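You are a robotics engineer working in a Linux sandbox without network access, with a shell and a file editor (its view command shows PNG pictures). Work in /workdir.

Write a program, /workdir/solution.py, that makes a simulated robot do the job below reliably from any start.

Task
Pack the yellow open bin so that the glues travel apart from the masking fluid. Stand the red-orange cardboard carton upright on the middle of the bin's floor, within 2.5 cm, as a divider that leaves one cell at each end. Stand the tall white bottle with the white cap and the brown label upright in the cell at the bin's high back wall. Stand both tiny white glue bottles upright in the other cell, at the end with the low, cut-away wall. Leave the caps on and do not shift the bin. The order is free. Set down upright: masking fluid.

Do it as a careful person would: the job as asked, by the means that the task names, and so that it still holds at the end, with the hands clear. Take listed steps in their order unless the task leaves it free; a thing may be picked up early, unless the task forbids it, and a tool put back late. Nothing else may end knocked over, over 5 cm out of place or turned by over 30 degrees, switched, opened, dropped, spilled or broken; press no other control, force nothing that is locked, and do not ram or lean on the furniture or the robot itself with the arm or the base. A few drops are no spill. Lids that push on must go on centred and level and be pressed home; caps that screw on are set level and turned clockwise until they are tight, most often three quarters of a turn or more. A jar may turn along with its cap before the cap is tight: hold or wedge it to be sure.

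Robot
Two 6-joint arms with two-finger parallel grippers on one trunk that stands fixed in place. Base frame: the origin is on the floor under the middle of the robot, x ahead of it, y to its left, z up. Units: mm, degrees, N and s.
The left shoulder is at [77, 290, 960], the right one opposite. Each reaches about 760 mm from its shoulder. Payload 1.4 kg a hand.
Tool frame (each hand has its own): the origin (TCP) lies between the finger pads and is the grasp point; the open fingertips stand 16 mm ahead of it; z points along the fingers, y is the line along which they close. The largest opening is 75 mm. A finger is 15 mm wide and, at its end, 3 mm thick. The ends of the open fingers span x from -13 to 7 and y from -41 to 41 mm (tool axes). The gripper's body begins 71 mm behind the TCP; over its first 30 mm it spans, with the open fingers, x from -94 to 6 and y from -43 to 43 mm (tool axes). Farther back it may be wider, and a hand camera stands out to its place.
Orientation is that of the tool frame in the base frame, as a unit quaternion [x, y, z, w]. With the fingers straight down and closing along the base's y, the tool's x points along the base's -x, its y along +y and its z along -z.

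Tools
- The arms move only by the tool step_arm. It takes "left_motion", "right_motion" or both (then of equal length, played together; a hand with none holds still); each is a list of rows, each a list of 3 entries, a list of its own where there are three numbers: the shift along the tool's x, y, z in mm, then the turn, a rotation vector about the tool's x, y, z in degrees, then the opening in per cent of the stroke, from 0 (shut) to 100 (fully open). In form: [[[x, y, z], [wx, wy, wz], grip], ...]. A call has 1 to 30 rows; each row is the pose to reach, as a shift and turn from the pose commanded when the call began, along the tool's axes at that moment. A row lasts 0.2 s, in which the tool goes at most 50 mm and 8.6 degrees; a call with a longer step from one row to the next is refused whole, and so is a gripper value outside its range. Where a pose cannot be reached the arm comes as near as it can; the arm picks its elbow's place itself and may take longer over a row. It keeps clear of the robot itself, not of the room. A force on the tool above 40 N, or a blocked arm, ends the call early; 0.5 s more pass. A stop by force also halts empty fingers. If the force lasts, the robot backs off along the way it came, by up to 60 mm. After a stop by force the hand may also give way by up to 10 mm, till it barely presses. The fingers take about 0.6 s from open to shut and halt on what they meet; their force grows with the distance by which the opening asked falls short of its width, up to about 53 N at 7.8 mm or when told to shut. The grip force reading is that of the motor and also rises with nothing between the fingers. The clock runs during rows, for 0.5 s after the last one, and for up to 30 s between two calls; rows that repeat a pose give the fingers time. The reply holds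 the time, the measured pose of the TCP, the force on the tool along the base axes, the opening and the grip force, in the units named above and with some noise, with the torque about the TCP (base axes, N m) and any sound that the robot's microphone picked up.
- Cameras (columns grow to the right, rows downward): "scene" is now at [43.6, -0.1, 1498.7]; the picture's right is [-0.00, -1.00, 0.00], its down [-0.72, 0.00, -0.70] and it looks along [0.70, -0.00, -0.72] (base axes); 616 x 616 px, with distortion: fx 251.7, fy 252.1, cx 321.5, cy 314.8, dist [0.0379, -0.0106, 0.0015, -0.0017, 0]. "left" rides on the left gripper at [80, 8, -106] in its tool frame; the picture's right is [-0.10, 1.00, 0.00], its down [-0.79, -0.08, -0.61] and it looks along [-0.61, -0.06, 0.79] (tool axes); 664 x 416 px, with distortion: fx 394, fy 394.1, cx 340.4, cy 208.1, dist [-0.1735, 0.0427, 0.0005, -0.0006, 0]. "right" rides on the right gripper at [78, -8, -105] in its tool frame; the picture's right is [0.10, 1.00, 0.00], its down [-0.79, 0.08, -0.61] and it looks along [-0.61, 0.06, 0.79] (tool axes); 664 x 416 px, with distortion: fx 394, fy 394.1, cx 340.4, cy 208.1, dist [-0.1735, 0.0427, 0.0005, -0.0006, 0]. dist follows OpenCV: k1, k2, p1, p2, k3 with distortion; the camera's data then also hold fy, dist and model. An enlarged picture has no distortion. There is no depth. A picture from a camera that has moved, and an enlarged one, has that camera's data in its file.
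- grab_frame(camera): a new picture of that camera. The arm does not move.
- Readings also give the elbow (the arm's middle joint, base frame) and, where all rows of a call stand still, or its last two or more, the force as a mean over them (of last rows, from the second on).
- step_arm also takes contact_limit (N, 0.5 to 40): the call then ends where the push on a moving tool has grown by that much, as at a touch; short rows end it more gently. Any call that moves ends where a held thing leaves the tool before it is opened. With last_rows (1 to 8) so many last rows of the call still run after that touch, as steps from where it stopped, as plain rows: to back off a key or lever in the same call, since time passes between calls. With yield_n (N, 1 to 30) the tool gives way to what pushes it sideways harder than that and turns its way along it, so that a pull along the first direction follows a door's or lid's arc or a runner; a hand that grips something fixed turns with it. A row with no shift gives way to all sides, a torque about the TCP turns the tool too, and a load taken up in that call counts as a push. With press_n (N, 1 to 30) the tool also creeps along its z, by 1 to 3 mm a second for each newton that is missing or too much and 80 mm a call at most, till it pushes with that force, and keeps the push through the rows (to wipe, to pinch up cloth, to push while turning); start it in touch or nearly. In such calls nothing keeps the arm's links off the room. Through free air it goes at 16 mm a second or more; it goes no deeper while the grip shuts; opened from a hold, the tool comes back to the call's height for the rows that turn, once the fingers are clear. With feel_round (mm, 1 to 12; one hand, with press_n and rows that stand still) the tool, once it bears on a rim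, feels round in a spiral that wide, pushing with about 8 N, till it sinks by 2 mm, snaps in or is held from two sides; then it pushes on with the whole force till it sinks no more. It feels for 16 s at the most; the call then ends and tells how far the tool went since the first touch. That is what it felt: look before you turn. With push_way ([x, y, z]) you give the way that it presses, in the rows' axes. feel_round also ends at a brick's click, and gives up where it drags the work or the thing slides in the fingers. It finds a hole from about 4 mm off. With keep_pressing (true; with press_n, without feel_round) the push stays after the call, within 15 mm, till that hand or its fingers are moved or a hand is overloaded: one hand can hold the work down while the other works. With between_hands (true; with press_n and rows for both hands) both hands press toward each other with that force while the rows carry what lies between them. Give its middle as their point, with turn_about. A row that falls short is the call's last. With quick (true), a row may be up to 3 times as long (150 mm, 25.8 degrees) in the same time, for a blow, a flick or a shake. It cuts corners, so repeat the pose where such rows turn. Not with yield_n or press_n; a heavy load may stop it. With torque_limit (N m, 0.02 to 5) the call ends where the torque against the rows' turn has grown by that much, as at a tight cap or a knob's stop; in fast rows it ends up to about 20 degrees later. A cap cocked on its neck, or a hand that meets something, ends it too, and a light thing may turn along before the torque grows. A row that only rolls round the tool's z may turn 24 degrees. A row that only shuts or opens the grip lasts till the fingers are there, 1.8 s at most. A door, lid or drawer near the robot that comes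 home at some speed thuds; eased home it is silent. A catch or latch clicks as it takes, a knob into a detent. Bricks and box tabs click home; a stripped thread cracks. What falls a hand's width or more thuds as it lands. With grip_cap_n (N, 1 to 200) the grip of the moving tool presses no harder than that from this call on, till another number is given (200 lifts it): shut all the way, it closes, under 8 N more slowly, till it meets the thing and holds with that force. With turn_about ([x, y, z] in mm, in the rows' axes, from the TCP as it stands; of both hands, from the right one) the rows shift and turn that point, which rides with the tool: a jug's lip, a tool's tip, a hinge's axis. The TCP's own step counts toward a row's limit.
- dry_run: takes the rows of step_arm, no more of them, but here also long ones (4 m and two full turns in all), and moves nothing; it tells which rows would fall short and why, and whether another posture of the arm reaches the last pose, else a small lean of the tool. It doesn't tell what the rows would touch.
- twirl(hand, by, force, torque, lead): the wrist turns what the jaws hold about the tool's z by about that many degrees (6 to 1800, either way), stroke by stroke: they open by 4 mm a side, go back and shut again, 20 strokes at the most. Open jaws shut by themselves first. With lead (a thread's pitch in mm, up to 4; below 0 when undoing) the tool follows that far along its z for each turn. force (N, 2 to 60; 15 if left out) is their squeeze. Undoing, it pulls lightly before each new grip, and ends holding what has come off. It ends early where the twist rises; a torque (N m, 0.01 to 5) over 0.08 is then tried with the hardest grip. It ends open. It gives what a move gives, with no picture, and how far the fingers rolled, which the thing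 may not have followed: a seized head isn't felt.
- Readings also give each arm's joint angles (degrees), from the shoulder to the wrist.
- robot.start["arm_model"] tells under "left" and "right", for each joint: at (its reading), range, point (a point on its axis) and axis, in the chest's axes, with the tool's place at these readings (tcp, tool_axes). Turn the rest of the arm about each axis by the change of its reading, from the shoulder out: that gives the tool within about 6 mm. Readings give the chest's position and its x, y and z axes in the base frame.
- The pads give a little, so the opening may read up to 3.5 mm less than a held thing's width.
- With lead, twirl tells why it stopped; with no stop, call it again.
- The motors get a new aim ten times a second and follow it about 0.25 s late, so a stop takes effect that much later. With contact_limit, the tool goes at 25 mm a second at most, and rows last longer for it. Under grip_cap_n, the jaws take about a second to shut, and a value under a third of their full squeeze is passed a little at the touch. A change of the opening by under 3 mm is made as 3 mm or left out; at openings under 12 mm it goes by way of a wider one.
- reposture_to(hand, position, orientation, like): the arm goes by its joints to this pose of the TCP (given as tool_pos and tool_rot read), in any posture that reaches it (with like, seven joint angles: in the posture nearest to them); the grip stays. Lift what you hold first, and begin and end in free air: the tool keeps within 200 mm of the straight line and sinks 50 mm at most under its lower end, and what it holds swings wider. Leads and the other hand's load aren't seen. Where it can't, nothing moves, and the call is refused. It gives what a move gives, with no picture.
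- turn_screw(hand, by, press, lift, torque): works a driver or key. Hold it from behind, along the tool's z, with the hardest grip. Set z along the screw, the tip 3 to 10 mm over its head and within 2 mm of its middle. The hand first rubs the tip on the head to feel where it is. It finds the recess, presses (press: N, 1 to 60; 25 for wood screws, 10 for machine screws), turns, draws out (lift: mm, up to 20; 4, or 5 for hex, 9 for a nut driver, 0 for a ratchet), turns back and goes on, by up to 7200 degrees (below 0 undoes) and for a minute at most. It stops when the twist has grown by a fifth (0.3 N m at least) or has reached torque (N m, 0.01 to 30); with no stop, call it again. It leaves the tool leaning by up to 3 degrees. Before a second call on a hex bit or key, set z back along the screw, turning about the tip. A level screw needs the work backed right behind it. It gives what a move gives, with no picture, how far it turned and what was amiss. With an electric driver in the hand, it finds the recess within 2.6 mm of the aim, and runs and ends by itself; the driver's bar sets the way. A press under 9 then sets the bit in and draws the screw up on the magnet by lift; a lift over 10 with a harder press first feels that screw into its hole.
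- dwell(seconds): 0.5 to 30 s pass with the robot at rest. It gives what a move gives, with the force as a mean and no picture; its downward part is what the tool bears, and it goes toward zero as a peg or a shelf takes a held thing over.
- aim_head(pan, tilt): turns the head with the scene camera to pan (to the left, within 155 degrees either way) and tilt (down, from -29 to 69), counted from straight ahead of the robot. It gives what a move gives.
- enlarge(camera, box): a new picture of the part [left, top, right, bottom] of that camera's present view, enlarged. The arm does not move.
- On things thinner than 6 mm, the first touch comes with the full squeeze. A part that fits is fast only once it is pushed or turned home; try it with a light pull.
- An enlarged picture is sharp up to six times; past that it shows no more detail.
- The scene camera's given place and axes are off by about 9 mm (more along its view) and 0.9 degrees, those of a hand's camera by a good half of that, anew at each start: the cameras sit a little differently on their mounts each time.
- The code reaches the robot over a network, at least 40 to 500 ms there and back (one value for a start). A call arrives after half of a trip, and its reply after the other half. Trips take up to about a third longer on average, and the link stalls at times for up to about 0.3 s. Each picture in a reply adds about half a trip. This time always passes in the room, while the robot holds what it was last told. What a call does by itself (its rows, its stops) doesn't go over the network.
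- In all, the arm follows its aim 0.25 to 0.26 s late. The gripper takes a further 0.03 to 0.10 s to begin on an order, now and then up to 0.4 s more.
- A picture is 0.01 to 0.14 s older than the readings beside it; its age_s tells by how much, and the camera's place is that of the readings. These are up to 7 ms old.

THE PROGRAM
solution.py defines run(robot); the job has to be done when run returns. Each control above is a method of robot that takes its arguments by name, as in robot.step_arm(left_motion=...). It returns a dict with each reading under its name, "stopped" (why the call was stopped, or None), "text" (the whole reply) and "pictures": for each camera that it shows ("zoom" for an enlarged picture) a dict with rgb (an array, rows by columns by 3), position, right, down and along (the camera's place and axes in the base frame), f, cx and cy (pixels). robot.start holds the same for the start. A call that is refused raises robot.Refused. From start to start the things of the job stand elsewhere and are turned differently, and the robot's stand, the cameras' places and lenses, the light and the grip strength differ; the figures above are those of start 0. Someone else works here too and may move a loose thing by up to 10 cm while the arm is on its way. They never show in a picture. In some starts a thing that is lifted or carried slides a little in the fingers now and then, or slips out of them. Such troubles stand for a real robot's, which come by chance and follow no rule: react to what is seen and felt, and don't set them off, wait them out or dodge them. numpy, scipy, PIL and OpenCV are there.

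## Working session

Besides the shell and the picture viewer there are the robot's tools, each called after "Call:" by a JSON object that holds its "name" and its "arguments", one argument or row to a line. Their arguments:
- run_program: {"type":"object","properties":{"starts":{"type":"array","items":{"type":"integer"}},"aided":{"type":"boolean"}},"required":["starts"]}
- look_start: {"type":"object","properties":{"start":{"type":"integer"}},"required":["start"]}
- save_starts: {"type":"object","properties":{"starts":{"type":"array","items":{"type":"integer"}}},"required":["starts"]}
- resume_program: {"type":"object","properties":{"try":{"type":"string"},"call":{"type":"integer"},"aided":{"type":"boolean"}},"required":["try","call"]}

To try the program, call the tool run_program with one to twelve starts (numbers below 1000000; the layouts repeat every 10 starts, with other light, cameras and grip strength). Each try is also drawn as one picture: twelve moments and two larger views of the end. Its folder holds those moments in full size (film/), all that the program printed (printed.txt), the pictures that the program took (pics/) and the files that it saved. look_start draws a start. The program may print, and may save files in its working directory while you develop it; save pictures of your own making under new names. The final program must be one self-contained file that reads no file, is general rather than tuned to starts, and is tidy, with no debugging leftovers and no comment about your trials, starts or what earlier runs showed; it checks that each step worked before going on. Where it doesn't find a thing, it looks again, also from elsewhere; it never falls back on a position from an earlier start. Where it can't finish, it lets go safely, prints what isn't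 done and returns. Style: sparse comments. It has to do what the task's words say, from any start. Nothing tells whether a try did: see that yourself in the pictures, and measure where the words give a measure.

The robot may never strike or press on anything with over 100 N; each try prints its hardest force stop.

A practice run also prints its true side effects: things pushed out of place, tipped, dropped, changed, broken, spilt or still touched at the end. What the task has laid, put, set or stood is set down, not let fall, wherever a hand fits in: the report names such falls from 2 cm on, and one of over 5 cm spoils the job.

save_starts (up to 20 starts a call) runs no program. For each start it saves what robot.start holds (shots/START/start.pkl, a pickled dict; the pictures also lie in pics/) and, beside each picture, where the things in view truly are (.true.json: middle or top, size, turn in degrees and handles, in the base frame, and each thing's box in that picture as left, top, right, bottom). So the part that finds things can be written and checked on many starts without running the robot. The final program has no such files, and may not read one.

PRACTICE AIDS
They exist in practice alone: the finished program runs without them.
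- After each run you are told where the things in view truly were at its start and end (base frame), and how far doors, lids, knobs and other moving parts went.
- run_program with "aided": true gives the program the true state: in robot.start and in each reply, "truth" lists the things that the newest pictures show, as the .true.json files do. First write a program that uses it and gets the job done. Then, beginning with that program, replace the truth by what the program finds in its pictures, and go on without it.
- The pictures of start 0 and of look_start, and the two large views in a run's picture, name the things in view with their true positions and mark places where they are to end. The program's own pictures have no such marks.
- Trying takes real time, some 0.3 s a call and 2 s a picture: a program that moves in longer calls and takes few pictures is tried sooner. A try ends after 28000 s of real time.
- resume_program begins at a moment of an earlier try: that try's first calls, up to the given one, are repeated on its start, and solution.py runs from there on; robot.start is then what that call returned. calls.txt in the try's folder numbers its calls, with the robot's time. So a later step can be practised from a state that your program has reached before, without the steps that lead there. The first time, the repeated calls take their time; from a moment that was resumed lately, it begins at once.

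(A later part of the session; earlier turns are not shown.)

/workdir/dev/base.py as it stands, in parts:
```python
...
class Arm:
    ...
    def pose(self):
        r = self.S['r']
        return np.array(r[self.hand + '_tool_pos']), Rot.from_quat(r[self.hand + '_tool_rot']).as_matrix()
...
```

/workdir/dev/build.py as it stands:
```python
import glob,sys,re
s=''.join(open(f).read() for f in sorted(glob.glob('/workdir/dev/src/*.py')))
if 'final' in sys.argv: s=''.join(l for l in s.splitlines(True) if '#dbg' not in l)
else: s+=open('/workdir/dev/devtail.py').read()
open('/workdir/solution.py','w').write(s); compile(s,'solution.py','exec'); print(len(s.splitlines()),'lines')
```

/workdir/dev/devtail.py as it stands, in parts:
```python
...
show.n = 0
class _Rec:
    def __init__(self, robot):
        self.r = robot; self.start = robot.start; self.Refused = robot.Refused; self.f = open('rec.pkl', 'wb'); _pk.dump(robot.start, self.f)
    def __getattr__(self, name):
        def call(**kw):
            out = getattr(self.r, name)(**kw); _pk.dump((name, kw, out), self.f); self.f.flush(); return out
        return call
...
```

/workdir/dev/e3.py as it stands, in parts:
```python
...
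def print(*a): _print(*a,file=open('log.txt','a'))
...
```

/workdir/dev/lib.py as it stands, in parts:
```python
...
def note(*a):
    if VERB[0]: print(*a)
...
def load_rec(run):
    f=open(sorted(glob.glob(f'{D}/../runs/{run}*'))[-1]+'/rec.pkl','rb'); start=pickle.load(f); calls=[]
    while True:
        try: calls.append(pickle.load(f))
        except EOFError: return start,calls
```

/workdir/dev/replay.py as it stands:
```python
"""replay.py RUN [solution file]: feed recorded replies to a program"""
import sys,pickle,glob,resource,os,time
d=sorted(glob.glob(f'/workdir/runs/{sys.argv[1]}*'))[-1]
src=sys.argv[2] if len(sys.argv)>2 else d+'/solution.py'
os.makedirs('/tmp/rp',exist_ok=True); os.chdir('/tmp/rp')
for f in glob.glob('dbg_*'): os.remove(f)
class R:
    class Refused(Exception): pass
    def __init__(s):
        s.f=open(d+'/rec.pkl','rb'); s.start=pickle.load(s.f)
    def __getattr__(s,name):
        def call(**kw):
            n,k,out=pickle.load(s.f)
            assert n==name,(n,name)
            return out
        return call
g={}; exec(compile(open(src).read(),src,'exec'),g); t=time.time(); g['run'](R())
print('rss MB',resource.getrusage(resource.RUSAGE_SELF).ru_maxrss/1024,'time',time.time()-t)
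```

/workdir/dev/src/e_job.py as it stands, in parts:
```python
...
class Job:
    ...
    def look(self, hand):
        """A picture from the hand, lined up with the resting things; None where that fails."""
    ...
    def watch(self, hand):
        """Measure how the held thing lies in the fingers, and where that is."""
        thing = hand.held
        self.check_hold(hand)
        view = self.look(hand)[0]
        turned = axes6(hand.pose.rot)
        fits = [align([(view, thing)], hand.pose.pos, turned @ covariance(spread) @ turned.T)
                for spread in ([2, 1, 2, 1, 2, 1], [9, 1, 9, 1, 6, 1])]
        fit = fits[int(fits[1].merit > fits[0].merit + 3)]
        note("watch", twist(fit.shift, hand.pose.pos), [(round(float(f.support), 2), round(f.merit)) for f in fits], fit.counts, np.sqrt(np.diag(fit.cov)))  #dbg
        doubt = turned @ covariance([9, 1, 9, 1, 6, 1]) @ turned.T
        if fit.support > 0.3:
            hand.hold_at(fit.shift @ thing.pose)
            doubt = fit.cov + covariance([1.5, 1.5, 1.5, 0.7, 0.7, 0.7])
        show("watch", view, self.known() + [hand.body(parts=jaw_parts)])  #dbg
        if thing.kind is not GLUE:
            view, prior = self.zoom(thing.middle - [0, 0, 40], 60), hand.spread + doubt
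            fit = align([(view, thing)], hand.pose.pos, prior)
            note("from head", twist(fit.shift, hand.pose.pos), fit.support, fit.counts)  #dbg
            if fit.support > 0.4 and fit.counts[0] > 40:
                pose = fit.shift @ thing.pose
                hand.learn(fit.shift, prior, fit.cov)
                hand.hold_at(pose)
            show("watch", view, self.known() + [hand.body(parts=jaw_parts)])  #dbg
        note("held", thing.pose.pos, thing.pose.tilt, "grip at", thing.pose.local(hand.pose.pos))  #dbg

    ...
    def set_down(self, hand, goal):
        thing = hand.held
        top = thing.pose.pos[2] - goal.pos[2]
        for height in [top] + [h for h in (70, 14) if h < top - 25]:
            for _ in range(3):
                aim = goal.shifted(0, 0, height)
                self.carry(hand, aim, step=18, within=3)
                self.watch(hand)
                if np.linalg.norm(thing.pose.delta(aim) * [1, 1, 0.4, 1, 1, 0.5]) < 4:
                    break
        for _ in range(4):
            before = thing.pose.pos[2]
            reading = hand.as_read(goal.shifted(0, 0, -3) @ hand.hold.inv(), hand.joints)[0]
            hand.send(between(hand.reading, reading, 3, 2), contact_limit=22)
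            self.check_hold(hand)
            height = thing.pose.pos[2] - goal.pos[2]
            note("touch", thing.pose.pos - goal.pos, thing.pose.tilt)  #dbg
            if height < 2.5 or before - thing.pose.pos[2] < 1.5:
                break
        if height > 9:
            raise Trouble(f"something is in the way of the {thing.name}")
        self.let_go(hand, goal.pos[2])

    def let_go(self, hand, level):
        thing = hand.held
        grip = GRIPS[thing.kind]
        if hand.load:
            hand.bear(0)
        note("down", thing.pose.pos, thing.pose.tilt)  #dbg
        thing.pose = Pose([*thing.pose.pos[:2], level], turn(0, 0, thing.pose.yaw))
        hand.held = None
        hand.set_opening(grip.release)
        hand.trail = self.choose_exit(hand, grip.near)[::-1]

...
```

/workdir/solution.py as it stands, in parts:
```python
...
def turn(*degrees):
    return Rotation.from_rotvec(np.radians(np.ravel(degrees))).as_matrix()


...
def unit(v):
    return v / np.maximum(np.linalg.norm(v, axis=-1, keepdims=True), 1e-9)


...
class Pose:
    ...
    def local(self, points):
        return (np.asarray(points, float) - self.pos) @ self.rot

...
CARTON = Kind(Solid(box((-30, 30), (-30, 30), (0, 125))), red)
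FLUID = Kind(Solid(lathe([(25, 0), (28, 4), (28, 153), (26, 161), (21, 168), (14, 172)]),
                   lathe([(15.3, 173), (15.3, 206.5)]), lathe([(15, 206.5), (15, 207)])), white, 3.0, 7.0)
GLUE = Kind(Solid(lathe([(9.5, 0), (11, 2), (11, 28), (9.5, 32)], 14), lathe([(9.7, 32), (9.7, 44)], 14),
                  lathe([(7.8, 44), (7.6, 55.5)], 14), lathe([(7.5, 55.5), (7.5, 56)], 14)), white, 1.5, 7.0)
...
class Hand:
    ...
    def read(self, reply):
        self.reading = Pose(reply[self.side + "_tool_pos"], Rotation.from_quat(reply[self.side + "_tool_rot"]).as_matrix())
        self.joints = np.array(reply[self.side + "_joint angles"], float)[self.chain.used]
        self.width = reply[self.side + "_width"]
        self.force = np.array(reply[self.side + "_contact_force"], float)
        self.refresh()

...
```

```bash
cd /workdir; awk '/recheck masking/{n++} n>=3' runs/011_start3/log.txt | grep -v "^mount\|^option\|^PIC" | cut -c1-150 | sed -n '16,90p'; cd dev; python - <<'E'
from lib import *
st,calls=load_rec('011_start3')
for n,kw,o in calls[125:130]:
    print(n,[t for t in o.get('truth',{}).get('things',[]) if 'fluid' in t['name']] if isinstance(o.get('truth'),dict) else [t for t in o.get('truth',[]) if 'fluid' in t['name']])
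E
```

```text
right 2 to [569.3 -63.3 876.2] miss [-0.01, 0.41, -0.89, -0.16, 0.37, 0.17] F [-2.7 -1.8  1.5] w 54.7 None 213.6
right 6 to [570.5 -63.  878.2] miss [ 1.1  0.3  2.   0.2 -0.1  0.1] F [-3.4 -1.4 -3.9] w 54.7 None 215.6
right 4 to [572.9 -61.4 911.4] miss [ 2.1  1.5 -1.5  0.1 -0.2  0.1] F [-1.  -0.1 -7.5] w 54.7 None 217.2
look [-0.9 -1.  -2.6 -0.4  0.3  0.1] [72.  0.  0.  0.] [20  0  0  0] [1.3 1.2 0.6 0.4 0.4 0.5]
watch [0.5, -0.15, 0.0, -0.06, 0.35, -0.0] [(0.52, 19), (0.52, 19)] [76] [0.9 0.3 0.6 0.4 1.2 1. ]
from head [-0.77, -0.51, -0.98, -0.25, 0.43, 0.01] 0.69 [14]
held [571.2 -61.2 774.7] 0.13 grip at [  0.4  -0.  136.2]
goal [-64.2   0.    4. ] 74.32
route 4.0 [[571.0, -61.0, 890.0], [437.0, 7.0, 890.0]]
right 17 to [ 438.9    6.5 1031. ] miss [ 1.6 -0.5  5.3  0.3 -0.6 -0. ] F [-4.8 -2.1 -5.6] w 54.4 None 223.7
right 1 to [ 438.3    6.8 1032.8] miss [ 1.  -0.1  2.2  0.  -0.1  0.1] F [-4.6 -2.8 -6. ] w 54.4 None 224.7
look [0.0, 0.0, 0.0, 0.0, 0.0, 0.0] [0.0, 0.0, 0.0, 0.0] [0, 0, 0, 0] [3.  2.5 3.1 0.6 1.  0.6]
watch [-0.3 -1.9  1.7  0.8  0.   0.1] [(0.51, 17), (0.52, 19)] [73] [0.3 0.8 0.7 1.1 0.4 1. ]
from head [-1.  -2.1  3.3  1.  -1.   0.5] 0.45 [132]
held [438.8   5.3 901.2] 1.88 grip at [  3.3  -0.  134.1]
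right 6 to [438.6  11.8 951.5] miss [0.5 1.9 4.  0.2 0.5 0.4] F [-2.3 -2.1 -4.1] w 54.4 None 229.5
right 1 to [439.7  10.1 947.3] miss [ 1.7  0.3 -0.3 -0.  -0.2 -0.2] F [ 3.9 -0.1 -3.8] w 54.4 None 230.5
look [-1.1  0.4 -4.7  0.1  0.6  0.3] [80.  0.  0. 52.] [79  0  0 12] [0.9 1.6 0.5 0.3 0.3 0.2]
watch [ 0.  -0.2  2.1  0.6 -0.1 -0. ] [(0.47, 13), (0.53, 14)] [65] [0.3 0.8 0.6 1.2 0.5 1. ]
from head [-4.1 -1.8 -3.2 -0.2 -0.8 -0.2] 0.36 [102]
held [436.2   7.4 810. ] 0.37 grip at [  3.4   0.  132. ]
right 4 to [441.8  10.4 893.3] miss [ 3.7  0.6  3.7  0.7 -0.7  0.1] F [-6.3 -1.9 -1.2] w 54.4 None 234.2
right 1 to [440.3  12.1 893.2] miss [ 2.2  2.2  3.6  0.8 -0.7  0.4] F [1.6 0.1 0.3] w 54.4 None 235.3
right 1 to [440.   12.4 893. ] miss [ 1.9  2.5  3.4  0.5 -0.9  0.3] F [-1.   0.4 -1.7] w 54.4 None 236.3
right 1 to [440.1  12.4 892.9] miss [ 2.   2.5  3.3  0.5 -0.8  0.2] F [1.6 0.3 0.3] w 54.4 None 237.4
look [ 2.3 -2.3  0.7  0.1  0.6  0. ] [82.  0.  0. 73.] [122   0   0  28] [0.38, 0.3, 0.11, 0.1, 0.1, 0.22]
watch [0.06, -0.42, 0.21, -0.36, 0.11, 0.1] [(0.3, 1), (0.37, 4)] [43] [0.3 0.9 0.7 1.7 0.8 1. ]
from head [ -0.8  -2.4 -11.6  -1.9  -0.8  -0. ] 0.28 [88]
held [441.6   7.  761.5] 0.47 grip at [  3.4   0.  132. ]
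right 1 to [441.4  11.4 893.8] miss [ 3.3  1.5  4.1  0.3 -0.6  0.1] F [ 1.8 -1.   0.2] w 54.4 None 240.5
right 1 to [440.5  11.3 894. ] miss [ 2.4  1.4  4.2  0.7 -0.9 -0. ] F [ 3.3  1.  -2.6] w 54.4 None 241.6
right 1 to [440.2  11.1 893.8] miss [ 2.1  1.2  4.   0.8 -0.9 -0. ] F [ 5.4  2.  -0.8] w 54.4 None 242.6
right 1 to [439.7  11.7 893.8] miss [ 1.6  1.8  4.   0.5 -1.1  0.1] F [ 2.6 -0.4 -1.4] w 54.4 None 243.7
look [0.93, 0.27, 0.38, 0.03, -0.06, -0.02] [82.  0.  0. 59.] [123   0   0  10] [0.51, 0.34, 0.1, 0.08, 0.1, 0.21]
watch [-0.2 -0.7  1.5 -0.2 -0.1  0. ] [(0.33, 3), (0.32, 2)] [40] [0.3 0.9 0.7 1.7 0.8 1. ]
from head [-4.  -0.6 -3.2  0.7 -1.2 -0.2] 0.3 [99]
held [441.7   7.1 763.1] 1.34 grip at [  4.2   0.1 130.5]
right 1 to [440.7  11.1 893.2] miss [ 2.4  0.5  5.   0.3 -1.  -0. ] F [-2.3  0.4  0. ] w 54.4 None 246.5
right 1 to [440.2  11.9 893.3] miss [ 1.8  1.3  5.1  0.3 -0.9  0.1] F [2.6 1.  1.7] w 54.4 None 247.6
right 1 to [440.   11.7 893.1] miss [ 1.6  1.1  4.9  0.3 -0.9  0.3] F [1.4 0.4 2.9] w 54.4 None 248.6
right 1 to [440.   11.5 892.9] miss [ 1.7  0.9  4.6  0.7 -0.8 -0.1] F [2.8 1.5 4.7] w 54.4 None 249.7
look [0.99, -0.11, 0.94, 0.06, -0.25, 0.06] [82.  0.  0. 60.] [123   0   0   9] [0.54, 0.36, 0.1, 0.08, 0.1, 0.21]
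watch [0.14, 0.2, -0.05, -0.16, 0.19, 0.02] [(0.32, 2), (0.34, 3)] [43] [0.3 0.9 0.7 1.7 0.8 1. ]
from head [0.17, -0.53, 0.13, 0.19, 0.05, 0.03] 0.23 [110]
held [441.4   7.7 763. ] 1.08 grip at [  3.9   0.1 130.5]
right 8 to [440.8  16.  892.7] miss [ 2.5  5.4 21.2  3.  -1.9  0.3] F [ 1.1 -1.6  9.2] w 54.4 None 254.0
touch [ 7.3 12.2 18.2] 3.48
TROUBLE something is in the way of the masking fluid
route 4.0 [[444.0, 19.0, 890.0], [570.0, -62.0, 890.0]]
right 22 to [557.7 -59.7 929. ] miss [-16.3   1.1 -90.1  -6.7  12.9   0.8] F [-11.1  -4.4  -5.6] w 54.4 None 259.4
right 6 to [569.2 -57.4 893.9] miss [12.4  2.9 22.1  1.  -3.5 -0.8] F [-0.9  0.2  3.6] w 54.4 None 263.1
right 6 to [569.3 -57.4 892.9] miss [0.1, 0.1, -1.0, -0.05, -0.01, -0.15] F [-4.1 -1.3  4.9] w 54.4 None 265.2
down [543.9 -71.  765.6] 11.06
right 2 to [566.1 -62.4 877.4] miss [ -3.   -5.  -15.4  -1.3   1.5  -0.5] F [0.6 1.3 2.7] w 75.1 None 266.4
exit 0.0 [ 0.  0. 70.  0.  0.  0.]
right 2 to [566.  -63.2 876.8] miss [-0.1, -0.8, -0.6, -0.24, -0.14, 0.01] F [3.3 4.  3. ] w 75.1 None 267.7
right 5 to [502.7 -80.7 901.3] miss [ -6.7  -8.4 -23.6  -2.6   3.6  -0.6] F [ 4.1  2.5 -1.1] w 75.1 None 269.5
right 4 to [508.4 -73.9 994.6] miss [-1.1 -1.6 -0.5 -0.3  0.3 -0.3] F [ 0.3  0.1 -3. ] w 75.1 None 271.2
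right 3 to [ 484.3  -73.8 1027. ] miss [-0.2 -1.5 -2.8 -0.3  0.2 -0.3] F [ 2.8  0.7 -1.6] w 75.1 None 272.6
right 13 to [ 280.1 -419.6 1099.8] miss [-0.4, 0.11, -0.15, 0.09, 0.32, 0.03] F [-1.3  2.5 -4.1] w 75.1 None 276.1
bin [437.8  73.4 740. ] 89.25 0.0
bin 0.32
bin 0.71
bin [497.7   6.1 740. ] 104.05 0.79
recheck first glue [450.  122.7 744. ] [ 0.3 -2.5  0. ] 0.14 [0.58]
recheck second glue [422.8 152.9 744. ] [-4.3 -4.5  0. ] 0.08 [1.0]
recheck carton [437.   75.7 744. ] [ 0.6 -2.3  0. ] 0.14 [0.91]
recheck masking fluid [547.6 -65.7 740. ] [3.7 5.3 0. ] 0.31 [0.97]
search carton [(np.float64(0.75), [494.0, 12.0, 744.0]), (np.float64(0.74), [494.0, 12.0, 744.0]), (np.float64(0.61), [492.0, 12.0, 744.0])]
search masking fluid []
search first glue [(np.float64(0.63), [465.0, 88.0, 744.0]), (np.float64(0.52), [579.0, -53.0, 744.0]), (np.float64(0.34), [417.0, 97.0, 744.0])]
search second glue [(np.float64(0.52), [579.0, -53.0, 744.0]), (np.float64(0.34), [417.0, 97.0, 744.0])]
cpu 58.42
step_arm [{'name': 'masking fluid bottle', 'centre': [566.0, -55.0, 842.0], 'size': [56.0, 56.0, 204.0], 'yaw': -90.0, 'tilt': 0, 'foot_top_z': [740.0, 944.0]}]
grab_frame [{'name': 'masking fluid bottle', 'centre': [566.0, -55.0, 842.0], 'size': [56.0, 56.0, 204.0], 'yaw': -90.0, 'tilt': 0, 'foot_top_z': [740.0, 944.0]}]
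step_arm [{'name': 'masking fluid bottle', 'centre': [566.0, -55.0, 842.0], 'size': [56.0, 56.0, 204.0], 'yaw': -90.0, 'tilt': 0, 'foot_top_z': [740.0, 944.0]}]
step_arm [{'name': 'masking fluid bottle', 'centre': [566.0, -54.0, 842.0], 'size': [56.0, 56.0, 204.0], 'yaw': -90.0, 'tilt': 0, 'foot_top_z': [740.0, 944.0]}]
step_arm [{'name': 'masking fluid bottle', 'centre': [568.0, -53.0, 875.0], 'size': [56.0, 56.0, 204.0], 'yaw': -90.0, 'tilt': 0, 'foot_top_z': [772.0, 977.0]}]
```

```bash
cd /workdir/dev; python - <<'E'
p='devtail.py'; s=open(p).read()
s=s.replace("self.f.flush(); return out","self.f.flush(); _see(out); return out")
s=s.replace("_pk.dump(robot.start, self.f)","_pk.dump(robot.start, self.f); _see(robot.start)")
s=s.replace("class _Rec:",'''_TRUTH = {}
def _see(out):
    t = out.get('truth') or []
    t = t.get('things', []) if isinstance(t, dict) else t
    _TRUTH['now'] = [x for x in t if 'centre' in x]
    for x in _TRUTH['now']:
        if x['name'] == 'parts bin' and 'yaw' in x: _TRUTH['bin'] = Pose(x['centre'][:2] + [740], turn(0, 0, x['yaw'] - 90))
def err(job, thing):
    """true foot minus believed, in the bin's axes; true axis minus believed"""
    if 'bin' not in _TRUTH or not thing.pose: return ''
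    name, mid, top = {CARTON: ('putty carton', 62, 0), FLUID: ('masking fluid bottle', 102, 190), GLUE: ('glue bottle', 22, 44)}[thing.kind]
    B, b = _TRUTH['bin'], job.bin.pose
    c = [x for x in _TRUTH['now'] if x['name'] == name]
    if not c: return 'no truth'
    me = b.local(thing.pose([0, 0, mid]))
    x = min(c, key=lambda x: np.linalg.norm(B.local(x['centre']) - me)); p = B.local(x['centre'])
    lids = [B.local(l['centre']) - p for l in _TRUTH['now'] if l['name'] == 'lid' and np.linalg.norm(B.local(l['centre']) - p) < top - mid + 5]
    ax = np.degrees(unit(lids[0]) - b.rot.T @ thing.pose.rot[:, 2])[:2].round(1).tolist() if lids else ''
    return f"TRUE mid {p.round().tolist()} tilt {x.get('tilt')} err {(p - me).round(1).tolist()} ax {ax}"
class _Rec:''')
open(p,'w').write(s)
p='src/e_job.py'; s=open(p).read()
s=s.replace('''"grip at", thing.pose.local(hand.pose.pos))''','''"grip at", thing.pose.local(hand.pose.pos), err(self, thing))''')
s=s.replace('''thing.pose.pos - goal.pos, thing.pose.tilt)''','''thing.pose.pos - goal.pos, thing.pose.tilt, err(self, thing))''')
s=s.replace('''note("down", thing.pose.pos, thing.pose.tilt)''','''note("down", thing.pose.pos, thing.pose.tilt, err(self, thing))''')
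s=s.replace('''        view = self.look(hand)[0]
        turned''','''        view = self.look(hand)[0]
        note("  before", err(self, thing))  #dbg
        turned''')
open(p,'w').write(s)
open('lib.py','a').write("def err(*a): return ''\n")
E
python build.py; for r in 3 4; do python replay.py 011_start$r /workdir/solution.py; awk '/recheck masking/{n++} n>=4' /tmp/rp/log.txt | grep "^held\|^  before\|^touch\|^down\|^watch\|^from" | cut -c1-170 | head -34; done
```

```text
1251 lines
something is in the way of the masking fluid
the right arm fell short of its aim
stopped: the second glue was not found
not done: second glue, masking fluid
rss MB 294.87890625 time 46.44614624977112
the bin is packed
rss MB 244.49609375 time 36.76304030418396
```

```bash
cd /workdir/dev; cat > rp.sh <<'E'
#!/bin/bash
# replay several runs (2 at a time) with the current solution; logs in /tmp/rp_RUN
printf '%s\n' "$@" | OMP_NUM_THREADS=1 xargs -P2 -I{} python replay.py {} /workdir/solution.py
E
chmod +x rp.sh; sed -i "s#os.makedirs('/tmp/rp',exist_ok=True); os.chdir('/tmp/rp')#os.makedirs('/tmp/rp_'+sys.argv[1],exist_ok=True); os.chdir('/tmp/rp_'+sys.argv[1])#; s#^print('rss.*##" replay.py; ./rp.sh 011_start{3,4,7,8,9,11} >/dev/null; for r in 3 4; do echo == $r; awk '/w 5[3-6]\.[0-9] /{n++} n>=2' /tmp/rp_011_start$r/log.txt | grep "^held\|^  before\|^touch\|^down\|^from" | cut -c1-170 | head -24; done
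```

```text
== 3
  before TRUE mid [-129.0, -136.0, 135.0] tilt 0 err [1.1, -1.1, -1.7] ax [0.1, -0.2]
from head [-0.77, -0.51, -0.98, -0.25, 0.43, 0.01] 0.69 [14]
held [571.2 -61.2 774.7] 0.13 grip at [  0.4  -0.  136.2] TRUE mid [-129.0, -136.0, 135.0] tilt 0 err [1.3, -0.8, -1.7] ax [-0.0, 0.1]
  before TRUE mid [-68.0, 2.0, 245.0] tilt 2 err [-3.0, 2.3, -13.1] ax [-2.2, -0.9]
from head [-1.  -2.1  3.3  1.  -1.   0.5] 0.45 [132]
held [438.8   5.3 901.2] 1.88 grip at [  3.3  -0.  134.1] TRUE mid [-68.0, 2.0, 245.0] tilt 2 err [0.0, 1.6, -18.1] ax [-0.5, -1.8]
  before TRUE mid [-65.0, 0.0, 157.0] tilt 1 err [-0.9, -0.6, -12.9] ax [-0.9, -1.1]
from head [-4.1 -1.8 -3.2 -0.2 -0.8 -0.2] 0.36 [102]
held [436.2   7.4 810. ] 0.37 grip at [  3.4   0.  132. ] TRUE mid [-65.0, 0.0, 157.0] tilt 1 err [-1.1, -0.5, -15.0] ax [-0.3, -1.1]
  before TRUE mid [-64.0, -4.0, 106.0] tilt 1 err [0.2, -0.1, -17.5] ax [-0.4, -0.4]
from head [ -0.8  -2.4 -11.6  -1.9  -0.8  -0. ] 0.28 [88]
held [441.6   7.  761.5] 0.47 grip at [  3.4   0.  132. ] TRUE mid [-64.0, -4.0, 106.0] tilt 1 err [0.2, -0.1, -17.5] ax [-0.4, -0.4]
  before TRUE mid [-63.0, -3.0, 106.0] tilt 1 err [-0.2, -0.5, -17.5] ax [0.3, 0.0]
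from head [-4.  -0.6 -3.2  0.7 -1.2 -0.2] 0.3 [99]
held [441.7   7.1 763.1] 1.34 grip at [  4.2   0.1 130.5] TRUE mid [-63.0, -3.0, 106.0] tilt 1 err [0.7, -0.7, -19.1] ax [0.1, -0.1]
  before TRUE mid [-63.0, -2.0, 106.0] tilt 1 err [0.7, 0.5, -19.0] ax [-0.2, -0.6]
from head [0.17, -0.53, 0.13, 0.19, 0.05, 0.03] 0.23 [110]
held [441.4   7.7 763. ] 1.08 grip at [  3.9   0.1 130.5] TRUE mid [-63.0, -2.0, 106.0] tilt 1 err [0.5, 0.5, -18.9] ax [-0.3, -0.4]
touch [ 7.3 12.2 18.2] 3.48 TRUE mid [-60.0, -3.0, 107.0] tilt 1 err [-2.9, 0.7, -17.0] ax [4.2, -0.6]
down [543.9 -71.  765.6] 11.06 TRUE mid [-77.0, -43.0, 107.0] tilt 4 err [53.8, 82.0, -18.7] ax [-2.4, 6.6]
== 4
  before TRUE mid [-123.0, -119.0, 136.0] tilt 0 err [2.0, -1.1, 1.0] ax [0.1, -0.3]
from head [ 1.2  1.9  0.2 -0.1 -0.1  0.1] 0.84 [43]
held [ 564.1 -108.2  773.8] 0.19 grip at [ -1.9  -0.6 138.3] TRUE mid [-123.0, -120.0, 136.0] tilt 0 err [0.4, -1.3, 0.2] ax [-0.2, 0.7]
  before TRUE mid [-64.0, -1.0, 253.0] tilt 2 err [-0.4, -0.8, -1.2] ax [-1.4, -0.6]
from head [0.7 0.4 4.5 1.9 0.5 0.6] 0.63 [167]
held [444.  -46.1 893.9] 1.57 grip at [ -1.3   0.4 140. ] TRUE mid [-64.0, -1.0, 253.0] tilt 2 err [-0.7, -0.3, -2.8] ax [-0.3, 0.5]
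  before TRUE mid [-64.0, 1.0, 249.0] tilt 1 err [-0.8, -0.5, -3.4] ax [-0.3, 0.9]
from head [-0.6  0.1  1.3  2.5 -0.2 -0.2] 0.61 [167]
held [442.5 -46.9 890.7] 0.51 grip at [ -1.2   0.1 140.9] TRUE mid [-64.0, 1.0, 249.0] tilt 1 err [-1.0, -1.3, -3.7] ax [-0.3, 1.0]
  before TRUE mid [-65.0, -0.0, 172.0] tilt 1 err [0.7, -1.1, 0.0] ax [-1.0, 0.6]
from head [ 1.7  0.8  1.3  0.5  0.3 -0.1] 0.47 [167]
held [447.7 -49.2 810.7] 0.68 grip at [ -1.7   1.3 140.5] TRUE mid [-65.0, -0.0, 172.0] tilt 1 err [-0.2, 1.0, -0.7] ax [-0.6, -0.0]
  before TRUE mid [-64.0, -0.0, 115.0] tilt 4 err [1.0, 0.9, -4.4] ax [-3.8, 1.3]
from head [-2.  -1.5 -2.2  2.8 -1.6 -0.1] 0.38 [141]
held [444.2 -52.2 758.4] 0.74 grip at [ -0.1   0.3 139.5] TRUE mid [-64.0, -0.0, 115.0] tilt 4 err [2.7, -0.3, -5.4] ax [-4.4, 1.2]
touch [6.3 6.2 8.3] 1.57 TRUE mid [-58.0, -4.0, 108.0] tilt 6 err [2.2, 0.0, -6.2] ax [-4.9, 1.3]
touch [7.5 6.8 7.4] 2.16 TRUE mid [-57.0, -4.0, 108.0] tilt 6 err [3.3, 0.4, -5.4] ax [-3.9, 0.8]
down [452.5 -42.7 751. ] 2.01 TRUE mid [-57.0, -4.0, 108.0] tilt 6 err [3.3, 0.2, -4.9] ax [-4.0, 1.0]
```

```bash
cd /workdir/dev; for r in 3 4; do awk '/w 5[3-6]\.[0-9] /{n++} n>=2' /tmp/rp_011_start$r/log.txt | grep PIC | head -10 | tr '\n' ' '; echo; done; cat > sh2.py <<'E'
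import sys,cv2,numpy as np
h=int(sys.argv[1]); rows=[]
for a in sys.argv[2:]:
    r,ns=a.split(':'); ims=[cv2.imread(f'/tmp/rp_{r}/dbg_{int(i):03d}.jpg') for i in ns.split(',')]
    rows.append(np.hstack([cv2.resize(i,(int(i.shape[1]*h/i.shape[0]),h),interpolation=cv2.INTER_AREA) for i in ims]))
W=max(r.shape[1] for r in rows)
cv2.imwrite('/workdir/dev/m0.png',np.vstack([cv2.copyMakeBorder(r,0,0,0,W-r.shape[1],0) for r in rows]))
E
```

```text
PIC 42 PIC 43 PIC 44 PIC 45 PIC 46 PIC 47 PIC 48 PIC 49 PIC 50 PIC 51 
PIC 40 PIC 41 PIC 42 PIC 43 PIC 44 PIC 45 PIC 46 PIC 47 PIC 48 PIC 49 
```

```bash
cd /workdir/dev; python sh2.py 300 011_start3:42,44,45,46,47 011_start4:40,46,47,48,49
```

```text
(no output)
```

View /workdir/dev/m0.png

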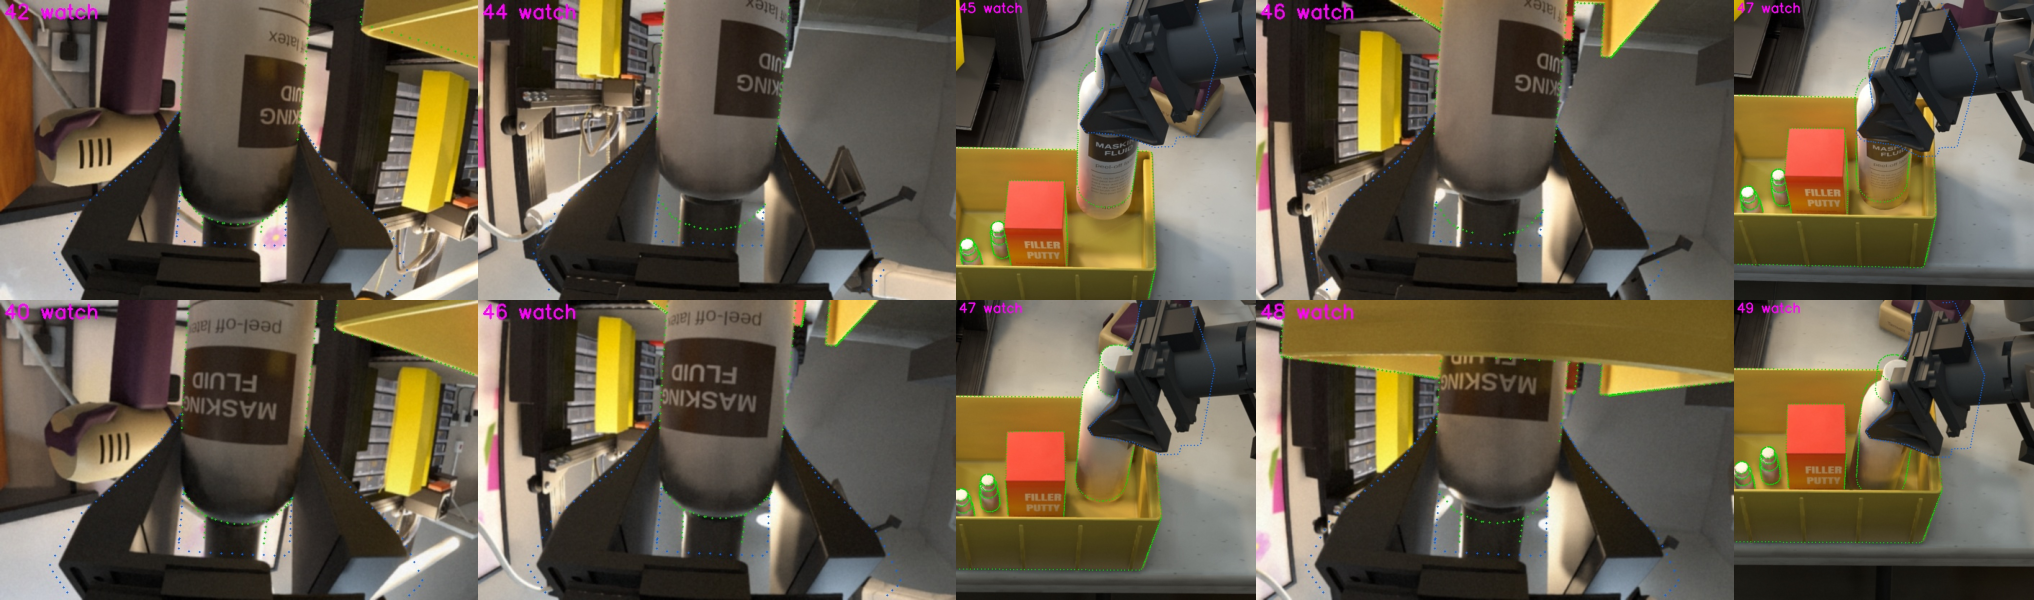

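```bash
cd /workdir/dev; cat > slides.py <<'E'
from lib import *
for run in sys.argv[1:]:
    st,calls=load_rec(run); held={}; last={}
    pos={}
    for i,(n,kw,o) in enumerate(calls):
        T=o.get('truth') or []; T=T.get('things',[]) if isinstance(T,dict) else T
        for t in T:
            if t['name'] in('putty carton','masking fluid bottle','parts bin') and 'foot_top_z' in t or t['name']=='parts bin' and 'centre' in t:
                c=np.array(t['centre']); k=t['name']
                if k in pos and not any(held.get(s)==k for s in held) and np.linalg.norm(c-pos[k])>8: print(run,i,'MOVED',k,pos[k],c,t.get('tilt'))
                pos[k]=c
        if n!='step_arm': continue
        side='left' if 'left_motion' in kw else 'right'; w=o[side+'_width']
        P=Pose(o[side+'_tool_pos'],Rotation.from_quat(o[side+'_tool_rot']).as_matrix())
        if 'grip_cap_n' in kw: held[side]='glue bottle' if w<30 else 'putty carton' if w>57 else 'masking fluid bottle'; last[side]=None
        elif kw[side+'_motion'][-1][2]>0: held[side]=None
        if o['stopped']: print(run,i,o['stopped'][:90],'z',P.pos[2])
        if held.get(side):
            c=[t for t in T if t['name']==held[side] and 'centre' in t]
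            if not c: continue
            t=min(c,key=lambda t:np.linalg.norm(t['centre']-P.pos)); p=P.local(t['centre'])
            if last[side] is not None and (np.linalg.norm(p-last[side][0])>5 or abs(t['tilt']-last[side][1])>3):
                print(run,i,held[side],'rows',len(kw[side+'_motion']),'shift(world)',(P.rot@(p-last[side][0])).round(),'tool',(p-last[side][0]).round(),'tilt',last[side][1],t['tilt'],'foot',t['foot_top_z'][0]-740,'w',w)
            last[side]=(p,t['tilt'])
E
python slides.py 011_start{3,4,7,8,9,11}; grep -B12 TROUBLE ../runs/011_start8/log.txt | cut -c1-160
```

```text
011_start3 23 glue bottle rows 30 shift(world) [ 3. -7. -3.] tool [-7. -2.  3.] tilt 0 4 foot 102.0 w 18.5
011_start3 60 glue bottle rows 23 shift(world) [ 0. -5.  1.] tool [-5. -0. -1.] tilt 0 1 foot 94.0 w 18.5
011_start3 92 putty carton rows 17 shift(world) [ 1.  4. -6.] tool [3. 4. 5.] tilt 1 1 foot 146.0 w 58.5
011_start3 132 masking fluid bottle rows 17 shift(world) [ -0.   1. -13.] tool [11.  0.  7.] tilt 0 2 foot 140.0 w 54.4
011_start3 159 MOVED putty carton [430.  83. 806.] [480.  23. 806.] 0
011_start3 159 MOVED parts bin [432.  76. 802.] [483.  16. 802.] 0
011_start3 159 masking fluid bottle rows 22 shift(world) [ 7.  7. -5.] tool [-2.  5. 10.] tilt 1 5 foot 37.0 w 54.4
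011_start3 160 MOVED putty carton [480.  23. 806.] [491.  20. 806.] 0
011_start3 160 MOVED parts bin [483.  16. 802.] [494.  13. 802.] 0
011_start4 30 glue bottle rows 25 shift(world) [-5. 14. -1.] tool [14. -4. -2.] tilt 0 1 foot 96.0 w 18.6
011_start4 54 glue bottle rows 23 shift(world) [-0. 10. -2.] tool [10.  1. -0.] tilt 0 1 foot 94.0 w 18.6
011_start7 23 glue bottle rows 25 shift(world) [ 3. -5. -1.] tool [-5.  3.  2.] tilt 0 2 foot 96.0 w 18.6
011_start7 51 glue bottle rows 23 shift(world) [ 2. -3. -6.] tool [-2.  2.  7.] tilt 0 2 foot 89.0 w 18.6
011_start7 80 putty carton rows 18 shift(world) [-0.  9. -0.] tool [-0.  9. -0.] tilt 0 2 foot 145.0 w 58.6
011_start7 117 masking fluid bottle rows 20 shift(world) [-2.  4. -6.] tool [4. 2. 6.] tilt 1 2 foot 148.0 w 55.0
011_start8 92 putty carton rows 4 shift(world) [  2.   2. -25.] tool [14.  1. 21.] tilt 0 8 foot 5.0 w 58.6
011_start8 95 putty carton rows 19 shift(world) [-0.  0. -3.] tool [2. 0. 2.] tilt 8 1 foot 152.0 w 58.6
011_start9 24 glue bottle rows 25 shift(world) [ 3. -8. -3.] tool [-8.  2.  3.] tilt 0 1 foot 93.0 w 18.5
011_start9 51 glue bottle rows 22 shift(world) [ 0. -7. -2.] tool [-7. -1.  2.] tilt 1 2 foot 92.0 w 18.5
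011_start9 79 putty carton rows 20 shift(world) [ 1. -4. -6.] tool [ 4. -4.  5.] tilt 1 1 foot 144.0 w 58.5
011_start9 117 masking fluid bottle rows 19 shift(world) [-6. -3.  4.] tool [-2.  5. -6.] tilt 1 1 foot 147.0 w 54.8
011_start9 118 masking fluid bottle rows 1 shift(world) [-1.  1. -6.] tool [5. 2. 3.] tilt 1 1 foot 139.0 w 54.0
left 4 to [409.1 175.3 831.6] miss [ 1.  -1.3  1.2 -0.4 -0.1 -0.1] F [ 3.9 -1.3  2. ] w 44.0 None 31.3
mount [7.8 0.8 6.8] [0.67, 0.67, 0.76]
look [-2.1 -3.2 -4.3 -0.2  0.4 -0.3] [11. 46. 52.  0.  0.] [ 59 190 195   0   0] [0.44, 0.25, 0.42, 0.21, 0.3, 0.12]
sight [0.79, -0.28, 0.0] 0.5 [1.0]
PIC 5
left 1 to [406.8 176.  828.1] miss [-2.  -0.4 -2.   0.3  0.4 -0.1] F [ 1.4 -1.1 -4.1] w 44.0 None 33.4
left 1 to [409.6 176.6 830.7] miss [0.89, 0.09, 0.46, -0.03, -0.04, 0.03] F [-1.4 -0.1 -3.6] w 44.0 None 34.2
left 5 to [413.2 177.4 783.9] miss [ 0.3  0.4  1.5  0.1 -0.1  0.1] F [-0.4 -0.9  1.5] w 44.0 None 35.9
mount [7.7 0.8 7. ] [0.67, 0.66, 0.76, 0.68]
look [-2.5 -4.4 -2.7 -0.1  0.6 -0.6] [ 7. 32. 49.  0.  0.] [ 46 185 125   0   0] [0.32, 0.12, 0.33, 0.18, 0.26, 0.14]
sight [0.4 3.1 0. ] 0.42 [1.0]
PIC 6
TROUBLE the first glue is not where it was
```

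```bash
cd /workdir/dev; python sh2.py 416 011_start8:4,5,6; head -24 ../runs/011_start8/log.txt | tail -14 | cut -c1-170;  python - <<'E'
from lib import *
st,calls=load_rec('011_start8')
for i,(n,kw,o) in enumerate(calls[:30]):
    if n=='grab_frame': print(i,[t['centre'] for t in o['truth'] if 'glue' in t['name']])
E
```

```text
PIC 1
PIC 2
PIC 3
option left 175.0 4.81 8.07
option left 170.0 6.28 8.07
option left 179.0 2.86 8.07
option left 164.0 11.92 23.07
left 9 to [ 377.3  173.8 1028. ] miss [ 0.1 -1.8 -2.  -0.   0.5  0.4] F [-4.6  4.3 -3.7] w 44.0 None 25.8
mount [7.8 0.9 6.6] [0.68]
look [-14.3  16.7  24.7  -1.2  -1.8   0.2] [88.  0.  0.  0. 53.] [126   0   0   0  37] [4.6 2.4 5.7 0.5 1.2 0.6]
left 7 to [403.7 173.6 913.4] miss [ 1.4 -1.8  0.8 -0.5 -0.3 -0.1] F [-8.9  3.2 -1.9] w 44.0 None 28.9
mount [7.9 0.9 6.6] [0.67, 0.68]
look [13.8 -5.2 -0.1 -2.5 -0.3  0.5] [ 1. 56. 55.  0.  0.] [101 189 189   0   0] [1.1 0.7 0.9 0.3 0.4 0.2]
sight [-1.4  0.6  0. ] 0.57 [1.0]
5 [[408.0, 174.0, 762.0], [434.0, 234.0, 762.0]]
11 [[408.0, 174.0, 762.0], [434.0, 234.0, 762.0]]
13 [[408.0, 174.0, 762.0], [434.0, 234.0, 762.0]]
15 [[408.0, 174.0, 762.0], [434.0, 234.0, 762.0]]
19 [[408.0, 174.0, 762.0], [434.0, 234.0, 762.0]]
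```

View /workdir/dev/m0.png

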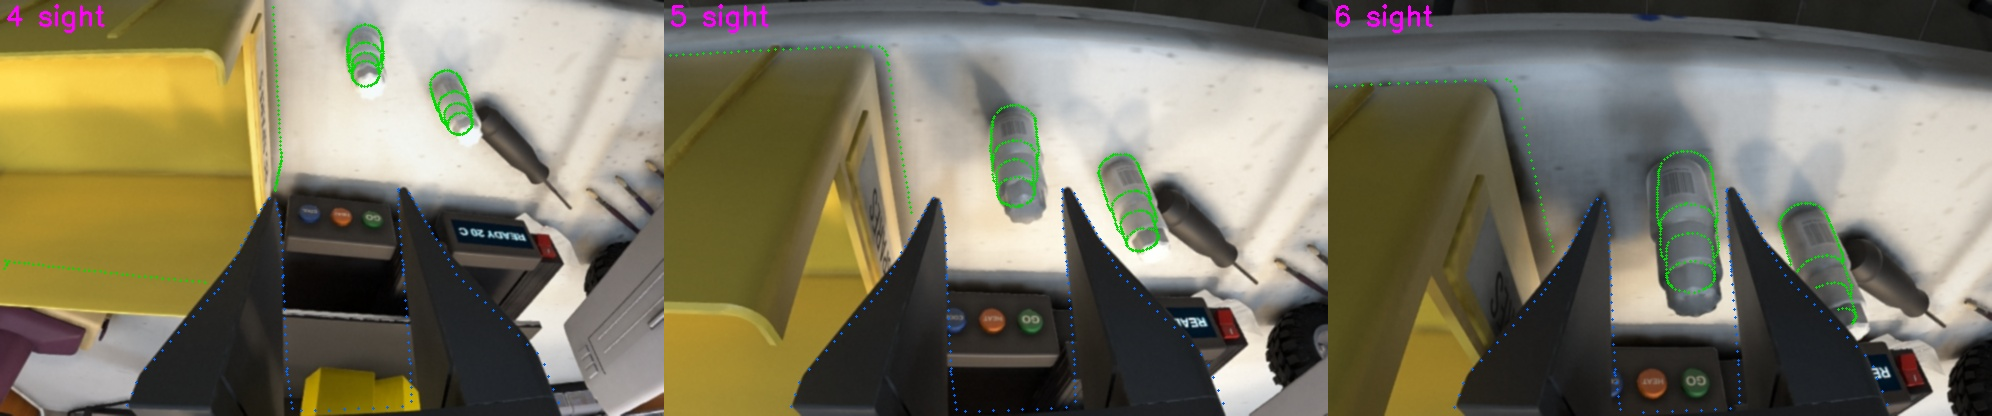

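```bash
cd /workdir; cat > dev/looks.py <<'E'
import re,sys,glob,numpy as np
rows=[]
for f in sum([glob.glob(a) for a in sys.argv[1:]],[]):
    for l in open(f):
        if l.startswith('look'):
            g=[np.array(re.findall(r'-?[\d.]+',x),float) for x in re.findall(r'\[([^\]]*)\]',l)]
            rows.append((f.split('/')[-2],g[0],g[1],g[2]))
b=np.array([r[2][0] for r in rows if r[3][0]>30]); print(len(rows),len(b),np.percentile(b,[1,2,5,10,25,50]))
for r in rows:
    if r[3][0]>30 and r[2][0]<52 or np.abs(r[1][:3]).max()>14: print(r[0],r[1],r[2].astype(int),r[3].astype(int))
E
python dev/looks.py 'runs/009*/log.txt' 'runs/01*/log.txt'
```

```text
477 436 [ 6.35 20.8  54.   62.   72.   80.  ]
009_start1 [ 0.1  0.5 -1.  -0.2 -0.2  0. ] [46  0  0 78 48] [35  0  0 80 65]
009_start2 [ 8.8  0.1 14.5 -1.6 -2.1  2.6] [72  0  0 85 82] [ 19   0   0  38 152]
011_start8 [-14.3  16.7  24.7  -1.2  -1.8   0.2] [88  0  0  0 53] [126   0   0   0  37]
011_start8 [13.8 -5.2 -0.1 -2.5 -0.3  0.5] [ 1 56 55  0  0] [101 189 189   0   0]
011_start8 [-2.1 -3.2 -4.3 -0.2  0.4 -0.3] [11 46 52  0  0] [ 59 190 195   0   0]
011_start8 [-2.5 -4.4 -2.7 -0.1  0.6 -0.6] [ 7 32 49  0  0] [ 46 185 125   0   0]
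011_start8 [ 7.4  1.8 -8.3  2.8  0.3 -0.6] [25 55 74  0  0] [121 190 189   0   0]
011_start8 [-2.7 -1.8 -1.3  0.5  0.2  0.2] [ 5 68 74  0  0] [ 61 190 192   0   0]
011_start8 [-1.1 -1.2 -2.6  0.5  0.1  0.2] [ 7 57 67  0  0] [ 47 185 100   0   0]
010_start7 [ 0.02  0.66 -0.75  0.17  0.25  0.06] [51 62 63  0  0] [ 50 186  80   0   0]
010_start6 [ 14.7 -10.5   8.3  -3.7  -2.8   2.3] [88  0  0  0 28] [109   0   0   0   4]
010_start6 [  8.4 -15.1   0.5   0.8   1.9   1. ] [90  0  0 91 79] [ 96   0   0  68 205]
010_start4 [ 5.3 24.6 -5.3  5.3  3.3 -2.7] [81  0  0  0 54] [138   0   0   0  75]
010_start4 [-0.9  2.6  1.2 -0.3  0.4 -0.2] [49  0  0 91 73] [ 53   0   0  95 141]
010_start4 [ 0.61 -0.29  0.2   0.16  0.17 -0.11] [50  0  0 37 76] [ 59   0   0   4 134]
011_start11 [-0.1  0.4 -1.2 -0.2  0.1  0.1] [37  0  0 79 49] [40  0  0 85 90]
011_start4 [ 4.7 24.9 -5.1  5.2  3.3 -2.6] [83  0  0  0 55] [138   0   0   0  76]
010_start9 [ 0.29  0.08 -0.99  0.2   0.05 -0.14] [48 60 59  0  0] [ 50 187  59   0   0]
010_start8 [-10.2  16.3  26.8  -1.1  -0.8   0.2] [85  0  0  0 51] [132   0   0   0  46]
010_start8 [ 9.1 -6.2 -1.2 -1.9 -1.1 -0.3] [ 0 56 54  0  0] [ 96 191 189   0   0]
010_start8 [-2.6 -3.5 -1.5 -0.1 -0.2 -0.4] [11 46 48  0  0] [ 60 190 192   0   0]
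010_start8 [-1.8 -2.5 -1.8 -0.2  0.6 -0. ] [ 3 31 44  0  0] [ 47 184 129   0   0]
010_start8 [-4.3 -6.1 -4.3 -0.3  1.6  1.2] [ 6 35 45  0  0] [ 46 184 119   0   0]
010_start8 [ 12.6   2.7 -16.    3.4  -0.6   1.4] [67 68 73  0  0] [117 190 189   0   0]
```

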